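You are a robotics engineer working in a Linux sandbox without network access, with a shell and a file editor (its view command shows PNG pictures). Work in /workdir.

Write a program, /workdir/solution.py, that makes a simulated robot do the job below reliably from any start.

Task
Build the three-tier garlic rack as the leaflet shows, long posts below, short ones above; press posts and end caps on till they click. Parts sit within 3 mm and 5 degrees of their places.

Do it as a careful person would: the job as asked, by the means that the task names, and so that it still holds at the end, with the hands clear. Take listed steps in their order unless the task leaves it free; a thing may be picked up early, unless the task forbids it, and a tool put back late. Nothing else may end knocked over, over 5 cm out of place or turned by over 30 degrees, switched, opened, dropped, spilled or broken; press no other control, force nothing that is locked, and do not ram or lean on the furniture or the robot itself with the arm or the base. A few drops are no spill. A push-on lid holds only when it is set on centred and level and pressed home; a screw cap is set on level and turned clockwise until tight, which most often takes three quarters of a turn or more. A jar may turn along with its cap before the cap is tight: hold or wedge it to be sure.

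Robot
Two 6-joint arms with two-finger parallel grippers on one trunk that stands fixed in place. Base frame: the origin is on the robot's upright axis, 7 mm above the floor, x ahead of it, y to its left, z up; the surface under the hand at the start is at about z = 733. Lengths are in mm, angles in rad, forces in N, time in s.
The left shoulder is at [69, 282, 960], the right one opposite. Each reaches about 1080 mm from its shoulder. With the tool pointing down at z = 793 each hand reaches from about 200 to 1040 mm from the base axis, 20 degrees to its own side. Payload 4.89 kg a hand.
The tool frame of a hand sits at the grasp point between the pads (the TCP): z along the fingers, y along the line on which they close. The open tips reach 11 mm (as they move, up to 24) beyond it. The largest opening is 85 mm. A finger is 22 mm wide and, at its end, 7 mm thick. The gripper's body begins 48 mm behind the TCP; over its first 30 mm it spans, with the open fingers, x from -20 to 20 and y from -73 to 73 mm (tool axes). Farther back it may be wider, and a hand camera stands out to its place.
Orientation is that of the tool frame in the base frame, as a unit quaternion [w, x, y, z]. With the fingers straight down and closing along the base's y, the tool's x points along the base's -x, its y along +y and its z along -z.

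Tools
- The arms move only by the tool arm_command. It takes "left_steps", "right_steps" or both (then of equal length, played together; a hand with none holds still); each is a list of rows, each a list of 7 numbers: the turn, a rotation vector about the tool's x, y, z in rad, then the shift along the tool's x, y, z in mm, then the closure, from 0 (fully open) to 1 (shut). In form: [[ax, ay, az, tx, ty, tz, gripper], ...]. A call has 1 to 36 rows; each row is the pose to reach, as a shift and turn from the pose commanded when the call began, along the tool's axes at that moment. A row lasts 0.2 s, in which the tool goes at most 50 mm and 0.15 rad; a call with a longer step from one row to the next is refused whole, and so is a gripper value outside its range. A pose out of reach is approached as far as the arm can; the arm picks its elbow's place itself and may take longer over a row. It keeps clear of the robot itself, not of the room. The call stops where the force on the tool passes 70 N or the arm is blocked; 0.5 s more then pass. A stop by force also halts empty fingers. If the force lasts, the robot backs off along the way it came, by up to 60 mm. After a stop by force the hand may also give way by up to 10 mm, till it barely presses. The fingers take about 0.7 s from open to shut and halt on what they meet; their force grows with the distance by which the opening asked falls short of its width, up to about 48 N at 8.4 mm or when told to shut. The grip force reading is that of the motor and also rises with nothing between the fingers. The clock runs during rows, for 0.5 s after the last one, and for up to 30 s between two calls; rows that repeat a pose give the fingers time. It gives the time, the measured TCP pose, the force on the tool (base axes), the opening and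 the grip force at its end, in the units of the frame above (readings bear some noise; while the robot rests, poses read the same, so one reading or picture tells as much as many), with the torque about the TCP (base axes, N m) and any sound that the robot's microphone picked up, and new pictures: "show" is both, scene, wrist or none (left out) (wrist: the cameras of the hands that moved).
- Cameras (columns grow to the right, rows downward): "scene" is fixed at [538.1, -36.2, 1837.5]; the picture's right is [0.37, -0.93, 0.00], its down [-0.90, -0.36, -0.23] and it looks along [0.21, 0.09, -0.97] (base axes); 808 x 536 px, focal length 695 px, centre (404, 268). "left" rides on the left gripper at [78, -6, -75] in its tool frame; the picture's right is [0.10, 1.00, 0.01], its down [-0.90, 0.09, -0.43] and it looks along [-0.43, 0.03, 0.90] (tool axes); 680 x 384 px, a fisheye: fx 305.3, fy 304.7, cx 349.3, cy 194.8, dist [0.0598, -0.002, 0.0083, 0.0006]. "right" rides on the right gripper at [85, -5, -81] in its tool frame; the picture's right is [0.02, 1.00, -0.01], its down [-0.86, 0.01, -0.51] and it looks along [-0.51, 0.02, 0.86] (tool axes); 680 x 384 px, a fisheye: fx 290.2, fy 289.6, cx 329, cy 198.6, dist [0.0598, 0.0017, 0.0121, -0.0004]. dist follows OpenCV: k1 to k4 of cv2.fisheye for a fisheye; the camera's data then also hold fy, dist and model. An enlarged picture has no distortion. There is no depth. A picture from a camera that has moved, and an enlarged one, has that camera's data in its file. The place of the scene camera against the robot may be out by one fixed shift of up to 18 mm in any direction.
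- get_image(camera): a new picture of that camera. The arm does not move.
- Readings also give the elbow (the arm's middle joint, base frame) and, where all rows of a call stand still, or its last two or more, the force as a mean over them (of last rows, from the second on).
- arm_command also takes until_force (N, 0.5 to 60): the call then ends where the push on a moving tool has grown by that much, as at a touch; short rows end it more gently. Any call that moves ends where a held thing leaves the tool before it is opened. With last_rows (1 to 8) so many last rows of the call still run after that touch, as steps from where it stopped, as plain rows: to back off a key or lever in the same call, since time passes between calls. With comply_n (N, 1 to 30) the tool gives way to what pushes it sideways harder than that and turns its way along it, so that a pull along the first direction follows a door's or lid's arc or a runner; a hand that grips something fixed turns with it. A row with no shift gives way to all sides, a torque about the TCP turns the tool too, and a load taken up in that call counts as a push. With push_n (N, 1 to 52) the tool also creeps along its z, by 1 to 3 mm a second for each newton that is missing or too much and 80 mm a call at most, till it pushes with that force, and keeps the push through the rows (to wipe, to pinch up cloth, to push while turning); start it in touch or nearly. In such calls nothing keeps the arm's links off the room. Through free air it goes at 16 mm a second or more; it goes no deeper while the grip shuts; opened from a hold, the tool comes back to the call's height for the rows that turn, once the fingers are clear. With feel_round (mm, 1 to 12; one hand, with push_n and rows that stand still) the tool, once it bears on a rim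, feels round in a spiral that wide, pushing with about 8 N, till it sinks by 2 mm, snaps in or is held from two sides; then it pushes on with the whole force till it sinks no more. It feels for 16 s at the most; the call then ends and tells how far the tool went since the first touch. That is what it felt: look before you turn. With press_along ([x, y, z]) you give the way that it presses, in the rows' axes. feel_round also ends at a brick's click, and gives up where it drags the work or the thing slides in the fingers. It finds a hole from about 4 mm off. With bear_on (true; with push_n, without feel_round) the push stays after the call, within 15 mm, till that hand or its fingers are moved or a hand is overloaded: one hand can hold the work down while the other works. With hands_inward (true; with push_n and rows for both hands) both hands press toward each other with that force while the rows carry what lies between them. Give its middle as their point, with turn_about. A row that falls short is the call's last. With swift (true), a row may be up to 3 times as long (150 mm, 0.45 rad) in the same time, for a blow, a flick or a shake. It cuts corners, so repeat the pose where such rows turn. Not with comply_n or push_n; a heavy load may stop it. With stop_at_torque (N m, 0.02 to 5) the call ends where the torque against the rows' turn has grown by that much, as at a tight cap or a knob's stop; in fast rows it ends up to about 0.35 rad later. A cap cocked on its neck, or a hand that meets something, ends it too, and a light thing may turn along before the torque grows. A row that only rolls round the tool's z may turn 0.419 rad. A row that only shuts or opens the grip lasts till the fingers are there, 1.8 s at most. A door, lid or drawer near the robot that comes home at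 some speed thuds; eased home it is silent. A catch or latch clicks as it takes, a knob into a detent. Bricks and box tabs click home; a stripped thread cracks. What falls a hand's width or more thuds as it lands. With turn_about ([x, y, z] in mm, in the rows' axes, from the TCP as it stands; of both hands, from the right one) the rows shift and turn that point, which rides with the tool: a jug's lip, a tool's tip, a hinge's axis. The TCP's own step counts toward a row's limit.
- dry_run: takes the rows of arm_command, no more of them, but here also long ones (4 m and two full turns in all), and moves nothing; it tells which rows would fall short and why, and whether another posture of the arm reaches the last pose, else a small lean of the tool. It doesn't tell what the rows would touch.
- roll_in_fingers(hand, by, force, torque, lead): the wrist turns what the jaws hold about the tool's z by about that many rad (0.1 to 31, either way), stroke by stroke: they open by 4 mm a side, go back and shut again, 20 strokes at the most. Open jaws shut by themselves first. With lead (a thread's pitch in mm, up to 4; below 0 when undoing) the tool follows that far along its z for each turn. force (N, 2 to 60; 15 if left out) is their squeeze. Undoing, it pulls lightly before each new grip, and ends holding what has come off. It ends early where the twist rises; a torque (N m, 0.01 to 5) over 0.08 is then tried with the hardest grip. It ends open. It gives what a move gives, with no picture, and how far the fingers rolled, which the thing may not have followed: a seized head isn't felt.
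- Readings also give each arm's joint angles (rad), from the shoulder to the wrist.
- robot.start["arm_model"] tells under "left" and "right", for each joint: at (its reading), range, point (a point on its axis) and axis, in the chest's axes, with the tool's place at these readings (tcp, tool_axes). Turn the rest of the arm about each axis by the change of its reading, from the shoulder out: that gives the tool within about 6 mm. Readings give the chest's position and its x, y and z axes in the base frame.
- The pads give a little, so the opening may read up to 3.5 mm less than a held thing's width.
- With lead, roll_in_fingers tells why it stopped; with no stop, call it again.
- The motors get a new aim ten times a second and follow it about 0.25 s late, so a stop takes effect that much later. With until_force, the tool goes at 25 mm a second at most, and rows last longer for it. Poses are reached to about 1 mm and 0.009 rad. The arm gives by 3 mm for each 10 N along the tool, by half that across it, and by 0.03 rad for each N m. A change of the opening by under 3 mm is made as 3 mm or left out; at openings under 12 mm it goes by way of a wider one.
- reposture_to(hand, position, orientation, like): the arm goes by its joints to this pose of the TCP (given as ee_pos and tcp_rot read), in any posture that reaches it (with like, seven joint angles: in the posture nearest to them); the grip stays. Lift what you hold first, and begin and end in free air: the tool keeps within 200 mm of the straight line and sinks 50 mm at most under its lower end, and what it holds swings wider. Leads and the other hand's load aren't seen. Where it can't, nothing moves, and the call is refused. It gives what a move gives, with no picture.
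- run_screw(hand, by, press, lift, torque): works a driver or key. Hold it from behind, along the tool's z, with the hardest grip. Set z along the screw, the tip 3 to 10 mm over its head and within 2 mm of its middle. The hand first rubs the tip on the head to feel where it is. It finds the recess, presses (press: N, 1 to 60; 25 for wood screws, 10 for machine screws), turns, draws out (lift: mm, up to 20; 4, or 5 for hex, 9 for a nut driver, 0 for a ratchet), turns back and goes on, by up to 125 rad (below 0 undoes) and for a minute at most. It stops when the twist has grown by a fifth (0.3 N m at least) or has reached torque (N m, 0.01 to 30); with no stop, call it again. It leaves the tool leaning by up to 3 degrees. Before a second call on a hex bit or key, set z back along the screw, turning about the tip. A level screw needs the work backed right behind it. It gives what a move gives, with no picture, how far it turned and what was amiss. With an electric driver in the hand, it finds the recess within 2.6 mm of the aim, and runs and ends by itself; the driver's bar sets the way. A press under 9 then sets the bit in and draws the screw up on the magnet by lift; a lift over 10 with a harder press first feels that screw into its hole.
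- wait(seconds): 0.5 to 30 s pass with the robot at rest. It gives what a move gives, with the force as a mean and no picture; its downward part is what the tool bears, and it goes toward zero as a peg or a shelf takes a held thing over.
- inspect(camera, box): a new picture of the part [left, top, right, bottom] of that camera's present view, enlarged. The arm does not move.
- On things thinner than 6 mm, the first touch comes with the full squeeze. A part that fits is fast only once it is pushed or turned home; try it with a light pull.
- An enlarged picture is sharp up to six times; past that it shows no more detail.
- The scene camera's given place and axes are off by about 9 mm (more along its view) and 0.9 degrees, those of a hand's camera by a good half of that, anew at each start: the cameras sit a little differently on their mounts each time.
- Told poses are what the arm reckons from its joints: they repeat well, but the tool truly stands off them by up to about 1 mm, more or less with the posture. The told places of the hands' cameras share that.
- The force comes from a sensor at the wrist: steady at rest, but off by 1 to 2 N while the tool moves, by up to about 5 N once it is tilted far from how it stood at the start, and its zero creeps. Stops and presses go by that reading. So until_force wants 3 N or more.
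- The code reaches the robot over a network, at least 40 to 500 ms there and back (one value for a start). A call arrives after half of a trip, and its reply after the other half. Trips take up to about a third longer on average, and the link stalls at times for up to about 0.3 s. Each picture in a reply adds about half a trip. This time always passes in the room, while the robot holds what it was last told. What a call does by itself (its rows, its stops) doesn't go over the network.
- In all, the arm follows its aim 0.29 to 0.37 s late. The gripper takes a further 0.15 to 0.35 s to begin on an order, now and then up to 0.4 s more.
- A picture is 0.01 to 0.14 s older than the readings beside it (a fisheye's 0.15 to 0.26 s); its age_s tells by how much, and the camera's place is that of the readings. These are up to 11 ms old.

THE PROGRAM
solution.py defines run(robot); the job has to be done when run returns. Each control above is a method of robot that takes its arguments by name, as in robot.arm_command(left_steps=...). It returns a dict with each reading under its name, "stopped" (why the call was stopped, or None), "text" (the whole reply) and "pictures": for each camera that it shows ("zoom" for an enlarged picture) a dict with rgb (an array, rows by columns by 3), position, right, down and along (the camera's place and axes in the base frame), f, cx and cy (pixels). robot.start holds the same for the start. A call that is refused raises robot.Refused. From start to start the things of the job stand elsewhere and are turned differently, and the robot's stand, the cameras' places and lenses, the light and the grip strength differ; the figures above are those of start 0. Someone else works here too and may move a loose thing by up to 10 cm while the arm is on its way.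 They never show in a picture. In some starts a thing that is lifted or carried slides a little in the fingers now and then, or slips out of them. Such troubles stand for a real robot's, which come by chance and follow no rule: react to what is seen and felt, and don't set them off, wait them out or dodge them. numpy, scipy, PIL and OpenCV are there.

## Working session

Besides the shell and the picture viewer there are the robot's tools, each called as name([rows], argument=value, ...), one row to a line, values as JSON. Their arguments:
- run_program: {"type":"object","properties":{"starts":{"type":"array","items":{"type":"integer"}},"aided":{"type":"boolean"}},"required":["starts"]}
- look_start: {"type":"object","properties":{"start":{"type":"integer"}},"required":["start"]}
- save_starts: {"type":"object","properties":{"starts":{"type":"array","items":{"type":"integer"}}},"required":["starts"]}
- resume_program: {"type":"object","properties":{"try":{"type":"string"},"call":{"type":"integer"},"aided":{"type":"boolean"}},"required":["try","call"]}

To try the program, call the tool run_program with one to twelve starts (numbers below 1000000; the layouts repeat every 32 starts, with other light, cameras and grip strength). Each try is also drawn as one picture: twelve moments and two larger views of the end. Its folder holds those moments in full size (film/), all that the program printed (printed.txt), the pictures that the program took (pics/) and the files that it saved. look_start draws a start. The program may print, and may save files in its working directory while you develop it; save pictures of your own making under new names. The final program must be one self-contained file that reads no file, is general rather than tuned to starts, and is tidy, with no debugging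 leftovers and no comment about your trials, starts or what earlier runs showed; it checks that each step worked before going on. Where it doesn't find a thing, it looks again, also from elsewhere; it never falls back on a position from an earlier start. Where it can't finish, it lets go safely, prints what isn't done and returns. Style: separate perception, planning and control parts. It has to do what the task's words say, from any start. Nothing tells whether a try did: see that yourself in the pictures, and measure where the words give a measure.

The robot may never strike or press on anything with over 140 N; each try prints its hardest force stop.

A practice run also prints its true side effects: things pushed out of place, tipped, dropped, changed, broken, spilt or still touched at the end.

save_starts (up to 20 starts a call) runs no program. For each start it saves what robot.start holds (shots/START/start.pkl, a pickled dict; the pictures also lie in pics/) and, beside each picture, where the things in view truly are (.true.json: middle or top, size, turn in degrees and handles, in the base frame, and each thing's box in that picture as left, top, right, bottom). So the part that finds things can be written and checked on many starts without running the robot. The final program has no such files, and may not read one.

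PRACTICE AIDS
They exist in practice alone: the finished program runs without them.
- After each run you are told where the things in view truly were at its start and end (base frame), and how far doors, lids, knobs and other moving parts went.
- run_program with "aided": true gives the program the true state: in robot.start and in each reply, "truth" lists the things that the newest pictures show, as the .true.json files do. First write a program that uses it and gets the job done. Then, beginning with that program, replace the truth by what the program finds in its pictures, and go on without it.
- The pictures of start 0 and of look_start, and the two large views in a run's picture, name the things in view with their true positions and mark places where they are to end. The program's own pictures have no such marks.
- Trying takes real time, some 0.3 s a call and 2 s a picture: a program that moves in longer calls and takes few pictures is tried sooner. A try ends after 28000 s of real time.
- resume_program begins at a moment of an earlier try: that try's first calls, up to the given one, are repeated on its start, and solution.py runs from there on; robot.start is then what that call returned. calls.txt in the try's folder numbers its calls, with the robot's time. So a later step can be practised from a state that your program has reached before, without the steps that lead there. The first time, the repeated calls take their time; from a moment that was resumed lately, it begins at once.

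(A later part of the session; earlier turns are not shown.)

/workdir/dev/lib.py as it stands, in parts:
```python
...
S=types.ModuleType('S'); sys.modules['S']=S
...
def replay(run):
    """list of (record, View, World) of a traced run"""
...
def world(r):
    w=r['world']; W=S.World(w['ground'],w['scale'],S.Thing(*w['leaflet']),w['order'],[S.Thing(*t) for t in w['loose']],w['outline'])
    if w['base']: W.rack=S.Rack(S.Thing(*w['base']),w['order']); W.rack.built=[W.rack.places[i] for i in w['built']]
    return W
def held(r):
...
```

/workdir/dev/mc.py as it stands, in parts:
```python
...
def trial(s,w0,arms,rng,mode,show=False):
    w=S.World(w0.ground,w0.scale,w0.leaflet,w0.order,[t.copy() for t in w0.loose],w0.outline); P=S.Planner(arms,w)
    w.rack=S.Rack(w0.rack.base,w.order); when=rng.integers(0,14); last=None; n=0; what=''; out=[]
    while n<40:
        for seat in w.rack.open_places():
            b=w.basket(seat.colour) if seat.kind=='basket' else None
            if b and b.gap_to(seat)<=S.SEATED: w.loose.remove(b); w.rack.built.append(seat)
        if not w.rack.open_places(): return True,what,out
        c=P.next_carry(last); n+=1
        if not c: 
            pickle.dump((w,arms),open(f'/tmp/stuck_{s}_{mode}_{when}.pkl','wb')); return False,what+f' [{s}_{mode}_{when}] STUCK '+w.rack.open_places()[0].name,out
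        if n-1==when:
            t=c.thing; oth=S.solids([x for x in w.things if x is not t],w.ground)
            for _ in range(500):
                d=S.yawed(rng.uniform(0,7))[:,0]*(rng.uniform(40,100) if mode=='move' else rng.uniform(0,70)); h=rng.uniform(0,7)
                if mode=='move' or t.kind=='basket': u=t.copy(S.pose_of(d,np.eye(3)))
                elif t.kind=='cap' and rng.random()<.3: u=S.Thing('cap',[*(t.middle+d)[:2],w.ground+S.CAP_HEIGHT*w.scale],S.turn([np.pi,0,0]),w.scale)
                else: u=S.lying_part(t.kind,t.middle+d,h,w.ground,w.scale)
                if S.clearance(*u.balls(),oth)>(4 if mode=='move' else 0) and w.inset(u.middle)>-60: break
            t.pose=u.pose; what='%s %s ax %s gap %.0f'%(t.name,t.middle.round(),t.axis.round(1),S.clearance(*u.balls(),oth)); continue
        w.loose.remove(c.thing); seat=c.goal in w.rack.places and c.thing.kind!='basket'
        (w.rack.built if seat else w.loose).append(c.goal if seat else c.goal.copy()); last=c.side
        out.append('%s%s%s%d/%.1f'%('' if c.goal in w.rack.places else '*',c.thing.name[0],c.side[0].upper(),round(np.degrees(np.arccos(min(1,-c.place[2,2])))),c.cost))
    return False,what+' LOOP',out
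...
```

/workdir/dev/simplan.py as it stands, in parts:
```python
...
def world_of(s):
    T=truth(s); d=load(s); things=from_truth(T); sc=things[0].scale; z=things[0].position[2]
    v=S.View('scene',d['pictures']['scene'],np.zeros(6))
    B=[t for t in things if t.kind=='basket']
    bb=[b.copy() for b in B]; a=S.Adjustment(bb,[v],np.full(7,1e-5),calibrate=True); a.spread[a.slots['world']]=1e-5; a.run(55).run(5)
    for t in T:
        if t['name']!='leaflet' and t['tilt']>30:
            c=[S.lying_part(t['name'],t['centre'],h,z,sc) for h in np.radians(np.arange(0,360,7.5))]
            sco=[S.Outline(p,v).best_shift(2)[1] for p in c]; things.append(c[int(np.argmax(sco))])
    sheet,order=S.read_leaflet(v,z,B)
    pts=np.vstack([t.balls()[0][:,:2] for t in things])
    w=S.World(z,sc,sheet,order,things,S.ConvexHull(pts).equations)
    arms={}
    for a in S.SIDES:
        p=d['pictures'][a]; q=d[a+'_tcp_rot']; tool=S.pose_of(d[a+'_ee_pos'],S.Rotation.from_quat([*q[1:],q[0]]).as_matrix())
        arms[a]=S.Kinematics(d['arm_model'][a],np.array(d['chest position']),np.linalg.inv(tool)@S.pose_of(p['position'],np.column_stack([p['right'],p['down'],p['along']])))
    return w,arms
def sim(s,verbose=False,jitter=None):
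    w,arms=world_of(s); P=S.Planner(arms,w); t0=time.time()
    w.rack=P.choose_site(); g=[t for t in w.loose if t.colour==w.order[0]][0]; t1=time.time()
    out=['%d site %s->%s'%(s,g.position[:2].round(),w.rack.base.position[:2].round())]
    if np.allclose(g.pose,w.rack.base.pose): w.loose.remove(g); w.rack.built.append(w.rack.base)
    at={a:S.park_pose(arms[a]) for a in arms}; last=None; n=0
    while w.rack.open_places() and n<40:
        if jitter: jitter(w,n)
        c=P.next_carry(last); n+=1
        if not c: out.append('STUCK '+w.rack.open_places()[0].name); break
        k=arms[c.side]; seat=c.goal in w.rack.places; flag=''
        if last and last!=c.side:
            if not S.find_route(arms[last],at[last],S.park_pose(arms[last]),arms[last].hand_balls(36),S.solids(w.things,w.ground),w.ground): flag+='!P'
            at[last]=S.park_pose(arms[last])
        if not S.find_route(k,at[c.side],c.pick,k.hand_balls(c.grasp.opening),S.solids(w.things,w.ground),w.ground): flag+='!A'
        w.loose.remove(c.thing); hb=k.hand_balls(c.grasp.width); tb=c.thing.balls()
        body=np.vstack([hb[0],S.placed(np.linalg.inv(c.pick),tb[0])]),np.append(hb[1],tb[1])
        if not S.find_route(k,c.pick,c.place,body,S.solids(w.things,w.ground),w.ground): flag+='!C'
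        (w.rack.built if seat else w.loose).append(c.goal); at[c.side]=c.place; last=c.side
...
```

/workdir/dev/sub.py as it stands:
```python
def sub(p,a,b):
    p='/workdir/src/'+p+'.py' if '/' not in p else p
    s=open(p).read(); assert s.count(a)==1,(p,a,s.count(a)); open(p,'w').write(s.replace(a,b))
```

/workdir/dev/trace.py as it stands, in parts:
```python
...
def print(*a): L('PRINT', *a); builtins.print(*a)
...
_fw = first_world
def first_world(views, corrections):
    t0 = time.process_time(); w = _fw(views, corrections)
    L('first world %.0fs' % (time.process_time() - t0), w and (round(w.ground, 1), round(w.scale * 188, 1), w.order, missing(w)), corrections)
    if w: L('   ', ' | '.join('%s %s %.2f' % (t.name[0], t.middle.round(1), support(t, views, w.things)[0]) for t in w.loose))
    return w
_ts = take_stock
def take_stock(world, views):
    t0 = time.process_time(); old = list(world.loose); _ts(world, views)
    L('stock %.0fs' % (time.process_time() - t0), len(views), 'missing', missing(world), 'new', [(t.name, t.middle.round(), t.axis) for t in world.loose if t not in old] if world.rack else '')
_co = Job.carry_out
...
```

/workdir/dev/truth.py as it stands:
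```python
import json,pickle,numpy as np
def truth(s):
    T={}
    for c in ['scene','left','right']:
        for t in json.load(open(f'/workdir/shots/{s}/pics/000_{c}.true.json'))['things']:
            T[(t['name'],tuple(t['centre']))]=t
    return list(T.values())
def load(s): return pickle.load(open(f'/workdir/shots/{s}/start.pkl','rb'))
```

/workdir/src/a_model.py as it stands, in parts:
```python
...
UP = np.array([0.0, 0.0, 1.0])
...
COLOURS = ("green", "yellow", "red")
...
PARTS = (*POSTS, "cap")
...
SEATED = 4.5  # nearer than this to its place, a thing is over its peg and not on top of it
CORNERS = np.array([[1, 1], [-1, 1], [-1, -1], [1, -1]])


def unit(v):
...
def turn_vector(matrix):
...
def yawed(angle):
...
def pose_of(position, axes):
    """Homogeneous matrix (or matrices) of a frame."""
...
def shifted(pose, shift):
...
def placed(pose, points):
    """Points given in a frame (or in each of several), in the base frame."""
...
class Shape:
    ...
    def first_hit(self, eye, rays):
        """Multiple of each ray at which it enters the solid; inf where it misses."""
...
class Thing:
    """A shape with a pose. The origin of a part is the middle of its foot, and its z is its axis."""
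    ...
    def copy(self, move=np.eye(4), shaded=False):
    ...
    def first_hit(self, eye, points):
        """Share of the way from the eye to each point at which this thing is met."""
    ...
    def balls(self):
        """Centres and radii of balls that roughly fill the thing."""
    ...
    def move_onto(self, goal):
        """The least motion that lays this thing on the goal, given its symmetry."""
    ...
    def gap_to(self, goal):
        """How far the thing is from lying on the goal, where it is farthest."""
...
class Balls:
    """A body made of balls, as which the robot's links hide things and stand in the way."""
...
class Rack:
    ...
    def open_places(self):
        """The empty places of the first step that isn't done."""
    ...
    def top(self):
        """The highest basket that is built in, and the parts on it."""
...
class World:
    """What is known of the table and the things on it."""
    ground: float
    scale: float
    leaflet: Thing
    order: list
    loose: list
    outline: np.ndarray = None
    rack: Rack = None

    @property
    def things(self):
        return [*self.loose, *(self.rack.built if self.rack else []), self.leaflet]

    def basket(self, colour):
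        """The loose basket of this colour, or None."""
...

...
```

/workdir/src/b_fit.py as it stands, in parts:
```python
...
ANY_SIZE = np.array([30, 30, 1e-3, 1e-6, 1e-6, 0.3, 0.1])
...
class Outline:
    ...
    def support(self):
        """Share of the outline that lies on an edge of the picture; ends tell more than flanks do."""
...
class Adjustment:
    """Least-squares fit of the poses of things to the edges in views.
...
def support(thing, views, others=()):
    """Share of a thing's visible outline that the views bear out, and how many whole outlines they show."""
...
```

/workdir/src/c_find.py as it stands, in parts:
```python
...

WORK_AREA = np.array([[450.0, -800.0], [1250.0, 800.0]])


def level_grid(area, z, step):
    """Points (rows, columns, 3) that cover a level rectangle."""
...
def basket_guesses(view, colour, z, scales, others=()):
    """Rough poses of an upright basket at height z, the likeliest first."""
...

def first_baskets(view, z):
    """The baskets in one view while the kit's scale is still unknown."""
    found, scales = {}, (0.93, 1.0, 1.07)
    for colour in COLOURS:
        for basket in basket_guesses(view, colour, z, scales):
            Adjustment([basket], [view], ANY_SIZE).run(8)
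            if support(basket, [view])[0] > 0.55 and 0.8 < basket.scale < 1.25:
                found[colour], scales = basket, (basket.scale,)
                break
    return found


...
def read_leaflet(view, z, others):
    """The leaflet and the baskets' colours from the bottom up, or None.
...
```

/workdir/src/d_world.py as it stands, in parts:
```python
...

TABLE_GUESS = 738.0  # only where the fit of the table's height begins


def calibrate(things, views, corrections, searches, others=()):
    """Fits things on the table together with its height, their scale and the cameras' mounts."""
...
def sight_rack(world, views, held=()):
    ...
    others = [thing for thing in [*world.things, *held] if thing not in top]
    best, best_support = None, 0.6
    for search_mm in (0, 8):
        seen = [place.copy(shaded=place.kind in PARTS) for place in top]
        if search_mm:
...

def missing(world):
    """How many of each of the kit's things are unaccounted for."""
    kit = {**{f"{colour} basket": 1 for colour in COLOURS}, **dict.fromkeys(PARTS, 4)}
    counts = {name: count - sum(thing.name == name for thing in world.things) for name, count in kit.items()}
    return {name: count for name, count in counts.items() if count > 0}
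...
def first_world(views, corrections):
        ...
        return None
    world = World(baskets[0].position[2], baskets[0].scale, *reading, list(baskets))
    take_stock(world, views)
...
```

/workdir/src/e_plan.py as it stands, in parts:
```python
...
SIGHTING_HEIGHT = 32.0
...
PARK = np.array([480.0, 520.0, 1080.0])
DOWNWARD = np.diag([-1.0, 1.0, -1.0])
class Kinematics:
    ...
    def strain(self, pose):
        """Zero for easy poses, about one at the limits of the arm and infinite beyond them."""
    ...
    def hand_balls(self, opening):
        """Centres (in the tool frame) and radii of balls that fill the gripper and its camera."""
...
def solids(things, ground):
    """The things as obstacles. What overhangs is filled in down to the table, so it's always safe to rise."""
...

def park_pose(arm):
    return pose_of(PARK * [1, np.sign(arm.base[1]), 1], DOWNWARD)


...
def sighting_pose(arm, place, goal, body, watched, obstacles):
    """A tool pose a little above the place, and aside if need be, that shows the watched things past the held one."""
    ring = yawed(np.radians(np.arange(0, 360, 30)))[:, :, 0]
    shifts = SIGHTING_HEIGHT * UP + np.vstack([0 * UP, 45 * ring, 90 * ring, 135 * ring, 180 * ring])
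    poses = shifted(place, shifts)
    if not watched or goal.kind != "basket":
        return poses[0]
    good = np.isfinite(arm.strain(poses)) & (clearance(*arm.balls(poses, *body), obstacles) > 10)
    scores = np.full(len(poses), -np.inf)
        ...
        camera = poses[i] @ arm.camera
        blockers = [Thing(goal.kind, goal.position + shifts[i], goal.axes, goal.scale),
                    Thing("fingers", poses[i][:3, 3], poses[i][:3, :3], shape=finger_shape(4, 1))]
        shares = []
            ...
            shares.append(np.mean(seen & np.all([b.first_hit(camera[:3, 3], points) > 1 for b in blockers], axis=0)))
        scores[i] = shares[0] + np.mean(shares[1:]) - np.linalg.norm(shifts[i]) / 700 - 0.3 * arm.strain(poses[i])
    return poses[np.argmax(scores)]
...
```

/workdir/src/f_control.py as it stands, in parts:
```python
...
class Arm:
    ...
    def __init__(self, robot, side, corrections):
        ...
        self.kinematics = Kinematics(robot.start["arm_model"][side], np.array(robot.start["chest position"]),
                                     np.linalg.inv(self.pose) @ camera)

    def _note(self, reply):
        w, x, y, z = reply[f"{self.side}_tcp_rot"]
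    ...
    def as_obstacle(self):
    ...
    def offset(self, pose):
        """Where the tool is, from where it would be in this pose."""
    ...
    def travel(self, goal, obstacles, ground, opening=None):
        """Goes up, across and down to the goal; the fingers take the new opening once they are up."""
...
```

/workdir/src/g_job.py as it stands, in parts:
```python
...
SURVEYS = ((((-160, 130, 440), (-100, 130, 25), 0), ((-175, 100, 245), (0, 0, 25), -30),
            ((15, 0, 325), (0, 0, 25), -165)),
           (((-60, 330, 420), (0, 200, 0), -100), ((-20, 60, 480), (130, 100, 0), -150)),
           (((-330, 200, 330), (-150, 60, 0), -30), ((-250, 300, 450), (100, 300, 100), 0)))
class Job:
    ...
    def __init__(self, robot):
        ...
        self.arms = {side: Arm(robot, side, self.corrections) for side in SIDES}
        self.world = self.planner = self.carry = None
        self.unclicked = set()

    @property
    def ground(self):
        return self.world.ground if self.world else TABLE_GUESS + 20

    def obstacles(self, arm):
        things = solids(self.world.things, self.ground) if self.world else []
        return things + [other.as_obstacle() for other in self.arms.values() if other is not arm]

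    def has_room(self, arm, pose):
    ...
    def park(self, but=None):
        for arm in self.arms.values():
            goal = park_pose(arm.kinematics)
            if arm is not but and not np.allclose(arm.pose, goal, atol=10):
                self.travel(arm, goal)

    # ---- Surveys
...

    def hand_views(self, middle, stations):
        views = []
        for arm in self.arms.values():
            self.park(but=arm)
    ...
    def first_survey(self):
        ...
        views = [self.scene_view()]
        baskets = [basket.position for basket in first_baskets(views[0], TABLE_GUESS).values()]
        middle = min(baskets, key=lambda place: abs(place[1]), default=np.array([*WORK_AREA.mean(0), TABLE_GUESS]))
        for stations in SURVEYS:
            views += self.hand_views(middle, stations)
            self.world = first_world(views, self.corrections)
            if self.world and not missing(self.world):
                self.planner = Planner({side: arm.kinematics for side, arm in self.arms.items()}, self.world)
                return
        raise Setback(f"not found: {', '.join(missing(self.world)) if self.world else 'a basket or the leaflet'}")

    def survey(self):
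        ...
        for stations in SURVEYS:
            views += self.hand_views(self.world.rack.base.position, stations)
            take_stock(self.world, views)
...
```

```bash
cd /workdir/dev && python - <<'EOF'
from sub import sub
sub('e_plan','''def park_pose(arm):
    return pose_of(PARK * [1, np.sign(arm.base[1]), 1], DOWNWARD)
''','''def park_pose(arm, eye):
    """A pose out of the other arm's way in which the arm hides little of the table from the eye."""
    shifts = np.array([(x, y, 0) for x in (0, -90, -180) for y in (0, -150, -300)])
    poses = pose_of((PARK + shifts) * [1, np.sign(arm.base[1]), 1], DOWNWARD)
    table = level_grid(WORK_AREA + [[150], [-100]], TABLE_GUESS, 40).reshape(-1, 3)
    hidden = [np.isfinite(Balls(*arm.balls(pose, *arm.hand_balls(85))).first_hit(eye, table)).mean() for pose in poses]
    return poses[np.argmin(hidden + np.linalg.norm(shifts, axis=1) / 5000 + 0.05 * arm.strain(poses))]
''')
sub('f_control','''                                     np.linalg.inv(self.pose) @ camera)
''','''                                     np.linalg.inv(self.pose) @ camera)
        self.home = park_pose(self.kinematics, np.array(robot.start["pictures"]["scene"]["position"]))
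''')
sub('g_job','''            goal = park_pose(arm.kinematics)
            if arm is not but and not np.allclose(arm.pose, goal, atol=10):
                self.travel(arm, goal)
''','''            if arm is not but and np.linalg.norm(arm.offset(arm.home)) > 15:
                self.travel(arm, arm.home)
''')
sub('c_find','''def first_baskets(view, z):
    """The baskets in one view while the kit's scale is still unknown."""
    found, scales = {}, (0.93, 1.0, 1.07)
    for colour in COLOURS:
        for basket in basket_guesses(view, colour, z, scales):
            Adjustment([basket], [view], ANY_SIZE).run(8)
            if support(basket, [view])[0] > 0.55 and 0.8 < basket.scale < 1.25:
                found[colour], scales = basket, (basket.scale,)
                break
    return found
''','''def first_baskets(views, z):
    """The baskets, each from one view that shows much of it, while the kit's scale is still unknown."""
    found, merits, scales = {}, dict.fromkeys(COLOURS, 0.3), (0.93, 1.0, 1.07)
    for view in views:
        for colour in COLOURS:
            for basket in basket_guesses(view, colour, z, scales) if merits[colour] < 0.7 else ():
                Adjustment([basket], [view], ANY_SIZE).run(8)
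                borne, shown = support(basket, [view])
                if borne > 0.55 and borne * shown > merits[colour] and 0.8 < basket.scale < 1.25:
                    found[colour], merits[colour] = basket, borne * shown
                if merits[colour] >= 0.7:
                    scales = (basket.scale,)
                    break
    return list(found.values())
''')
sub('d_world','''TABLE_GUESS = 738.0  # only where the fit of the table's height begins

''','''TABLE_GUESS = 738.0  # only where the fit of the table's height begins
KIT = {**{f"{colour} basket": 1 for colour in COLOURS}, **dict.fromkeys(PARTS, 4), "leaflet": 1}

''')
sub('d_world','''    kit = {**{f"{colour} basket": 1 for colour in COLOURS}, **dict.fromkeys(PARTS, 4)}
''','')
sub('d_world','in kit.items()','in KIT.items()')
sub('d_world','''def first_world(views, corrections):
    """The world as the first views show it, or None if a basket or the leaflet can't be made out."""
    baskets = {}
    for view in views:
        if len(baskets) < len(COLOURS):
            baskets = {**first_baskets(view, TABLE_GUESS), **baskets}
    baskets = list(baskets.values())
    if len(baskets) < len(COLOURS):
''','''def rough_world(view):
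    """The large things as one view shows them, good enough for the hands to keep clear of them."""
    baskets = first_baskets([view], TABLE_GUESS)
    return World(TABLE_GUESS + 20, 1.0, baskets, *(read_leaflet(view, TABLE_GUESS, baskets) or ()))


def first_world(views, corrections):
    """The world as the first views show it, or None if a basket or the leaflet can't be made out."""
    baskets = first_baskets(views, TABLE_GUESS)
    if len(baskets) < len(COLOURS):
''')
sub('d_world','''World(baskets[0].position[2], baskets[0].scale, *reading, list(baskets))''','''World(baskets[0].position[2], baskets[0].scale, baskets, *reading)''')
sub('a_model','''    leaflet: Thing
    order: list
    loose: list
''','''    loose: list
    leaflet: Thing = None
    order: list = None
''')
sub('a_model','''        return [*self.loose, *(self.rack.built if self.rack else []), self.leaflet]
''','''        return [*self.loose, *(self.rack.built if self.rack else []), *([self.leaflet] if self.leaflet else [])]

    @property
    def middle(self):
        """The point on the table round which the things lie."""
        if self.rack:
            return self.rack.base.position
        places = sorted((thing.position for thing in self.loose if thing.kind == "basket"), key=lambda place: place[1])
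        return min(places[1:-1] or places, key=lambda place: abs(place[1]), default=[*WORK_AREA.mean(0), self.ground])
''')
sub('c_find','''WORK_AREA = np.array([[450.0, -800.0], [1250.0, 800.0]])

''','')
sub('a_model','''CORNERS = np.array([[1, 1], [-1, 1], [-1, -1], [1, -1]])
''','''CORNERS = np.array([[1, 1], [-1, 1], [-1, -1], [1, -1]])
WORK_AREA = np.array([[450.0, -800.0], [1250.0, 800.0]])
''')
sub('g_job','''        self.world = self.planner = self.carry = None
        self.unclicked = set()

    @property
    def ground(self):
        return self.world.ground if self.world else TABLE_GUESS + 20

    def obstacles(self, arm):
        things = solids(self.world.things, self.ground) if self.world else []
        return things + [other.as_obstacle() for other in self.arms.values() if other is not arm]
''','''        self.world = World(TABLE_GUESS, 1.0, [])
        self.planner = self.carry = None
        self.unclicked = set()

    @property
    def ground(self):
        return self.world.ground

    def obstacles(self, arm):
        others = [other.as_obstacle() for other in self.arms.values() if other is not arm]
        return solids(self.world.things, self.ground) + others
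''')
sub('g_job','''        baskets = [basket.position for basket in first_baskets(views[0], TABLE_GUESS).values()]
        middle = min(baskets, key=lambda place: abs(place[1]), default=np.array([*WORK_AREA.mean(0), TABLE_GUESS]))
        for stations in SURVEYS:
            views += self.hand_views(middle, stations)
            self.world = first_world(views, self.corrections)
            if self.world and not missing(self.world):
''','''        self.world = rough_world(views[0])
        for stations in SURVEYS:
            views += self.hand_views(stations)
            self.world = first_world(views, self.corrections) or self.world
            if not missing(self.world):
''')
sub('g_job','''{', '.join(missing(self.world)) if self.world else 'a basket or the leaflet'}''','''{', '.join(missing(self.world))}''')
sub('g_job','''    def hand_views(self, middle, stations):
        views = []
''','''    def hand_views(self, stations):
        views, middle = [], self.world.middle
''')
sub('g_job','self.hand_views(self.world.rack.base.position, stations)','self.hand_views(stations)')
sub('e_plan','''    ring = yawed(np.radians(np.arange(0, 360, 30)))[:, :, 0]
    shifts = SIGHTING_HEIGHT * UP + np.vstack([0 * UP, 45 * ring, 90 * ring, 135 * ring, 180 * ring])
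    poses = shifted(place, shifts)
    if not watched or goal.kind != "basket":
        return poses[0]
''','''    ring = yawed(np.radians(np.arange(0, 360, 30)))[:, :, 0]
    shifts = SIGHTING_HEIGHT * UP + np.vstack([0 * UP, 45 * ring, 90 * ring, 135 * ring, 180 * ring])
    poses = pose_of(place[:3, 3] + shifts[:, None], yawed([0, -0.7, 0.7]) @ place[:3, :3]).reshape(-1, 4, 4)
    if not watched or goal.kind != "basket":
        return poses[0]
''')
sub('e_plan','''        blockers = [Thing(goal.kind, goal.position + shifts[i], goal.axes, goal.scale),
''','''        blockers = [goal.copy(poses[i] @ np.linalg.inv(place)),
''')
sub('e_plan','''np.linalg.norm(shifts[i]) / 700 - 0.3 * arm.strain(poses[i])''','''blockers[0].gap_to(goal) / 1200 - 0.3 * arm.strain(poses[i])''')
sub('d_world','''    best, best_support = None, 0.6
    for search_mm in (0, 8):
''','''    if support(top[0], views, top + others)[1] < 0.13:
        return np.eye(4)
    best, best_support = None, 0.6
    for search_mm in (0, 8):
''')
sub('/workdir/dev/lib.py',"S.World(w['ground'],w['scale'],S.Thing(*w['leaflet']),w['order'],[S.Thing(*t) for t in w['loose']],w['outline'])","S.World(w['ground'],w['scale'],[S.Thing(*t) for t in w['loose']],S.Thing(*w['leaflet']),w['order'],w['outline'])")
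sub('/workdir/dev/simplan.py','S.World(z,sc,sheet,order,things,','S.World(z,sc,things,sheet,order,')
s=open('simplan.py').read().replace('S.park_pose(arms[a])','S.park_pose(arms[a],np.array([500,0,1800.]))').replace('S.park_pose(arms[last])','S.park_pose(arms[last],np.array([500,0,1800.]))'); open('simplan.py','w').write(s)
sub('/workdir/dev/mc.py','S.World(w0.ground,w0.scale,w0.leaflet,w0.order,[t.copy() for t in w0.loose],w0.outline)','S.World(w0.ground,w0.scale,[t.copy() for t in w0.loose],w0.leaflet,w0.order,w0.outline)')
EOF
cat > t7.py <<'EOF'
from simplan import *
R=replay('017_start153'); r=R[74]; w=world(r); h=held(r); arms=world_of(25)[1]; k=arms['left']; pose=r['arms']['left'][0]
goal=w.rack.open_places()[0]; place=h.move_onto(goal)@pose; hb=k.hand_balls(4); tb=h.balls()
body=np.vstack([hb[0],S.placed(np.linalg.inv(pose),tb[0])]),np.append(hb[1],tb[1]); t=time.time()
p=S.sighting_pose(k,place,goal,body,w.rack.top(),S.solids(w.things,w.ground)); print(time.time()-t,p[:3,3]-place[:3,3],S.turn_vector(p[:3,:3]@place[:3,:3].T))
for run in ('017_start161','017_start150'):
    R=replay(run); corr={c:np.zeros(6) for c in ('scene','left','right')}; V=[view(R[n],corr) for n in sorted(R)[:15]]
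    w=S.rough_world(V[0]); print(w.middle,S.missing(w)); w=S.first_world(V,corr); print(w and S.missing(w))
EOF
python t7.py; for r in 017_start149 017_start157 017_start162 016_start30; do grep "new \[(" ../runs/$r/log.txt | cut -c1-250; done
```

```text
0.5949382781982422 [ -90.    -155.885   32.   ] [-0.  -0.  -0.7]
[814.824 -49.289 738.   ] {'red basket': 1, 'long post': 4, 'short post': 4, 'cap': 4, 'leaflet': 1}
{}
[909.496   0.916 738.   ] {'yellow basket': 1, 'long post': 4, 'short post': 4, 'cap': 4}
{}
[50 198] stock 4s 7 missing {} new [('short post', array([1071., -247.,  745.]), array([ 0.99, -0.14, -0.  ]))]
[193 554] stock 4s 7 missing {} new [('short post', array([737., -50., 770.]), array([-0., -0.,  1.]))]
[269 761] stock 3s 7 missing {} new [('cap', array([ 682., -294.,  746.]), array([-0.77, -0.63,  0.  ]))]
[79 227] stock 5s 7 missing {} new [('long post', array([ 734., -240.,  784.]), array([0., 0., 1.]))]
[185 503] stock 4s 7 missing {} new [('short post', array([723., -84., 771.]), array([ 0., -0.,  1.]))]
[223 625] stock 3s 7 missing {} new [('red basket', array([ 877., -276.,  762.]), array([0., 0., 1.]))]
[154 368] stock 4s 7 missing {} new [('short post', array([ 960., -159.,  743.]), array([-0.26,  0.97,  0.  ]))]
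[251 576] stock 5s 7 missing {} new [('cap', array([726., 224., 745.]), array([-0.74, -0.67,  0.  ]))]
```

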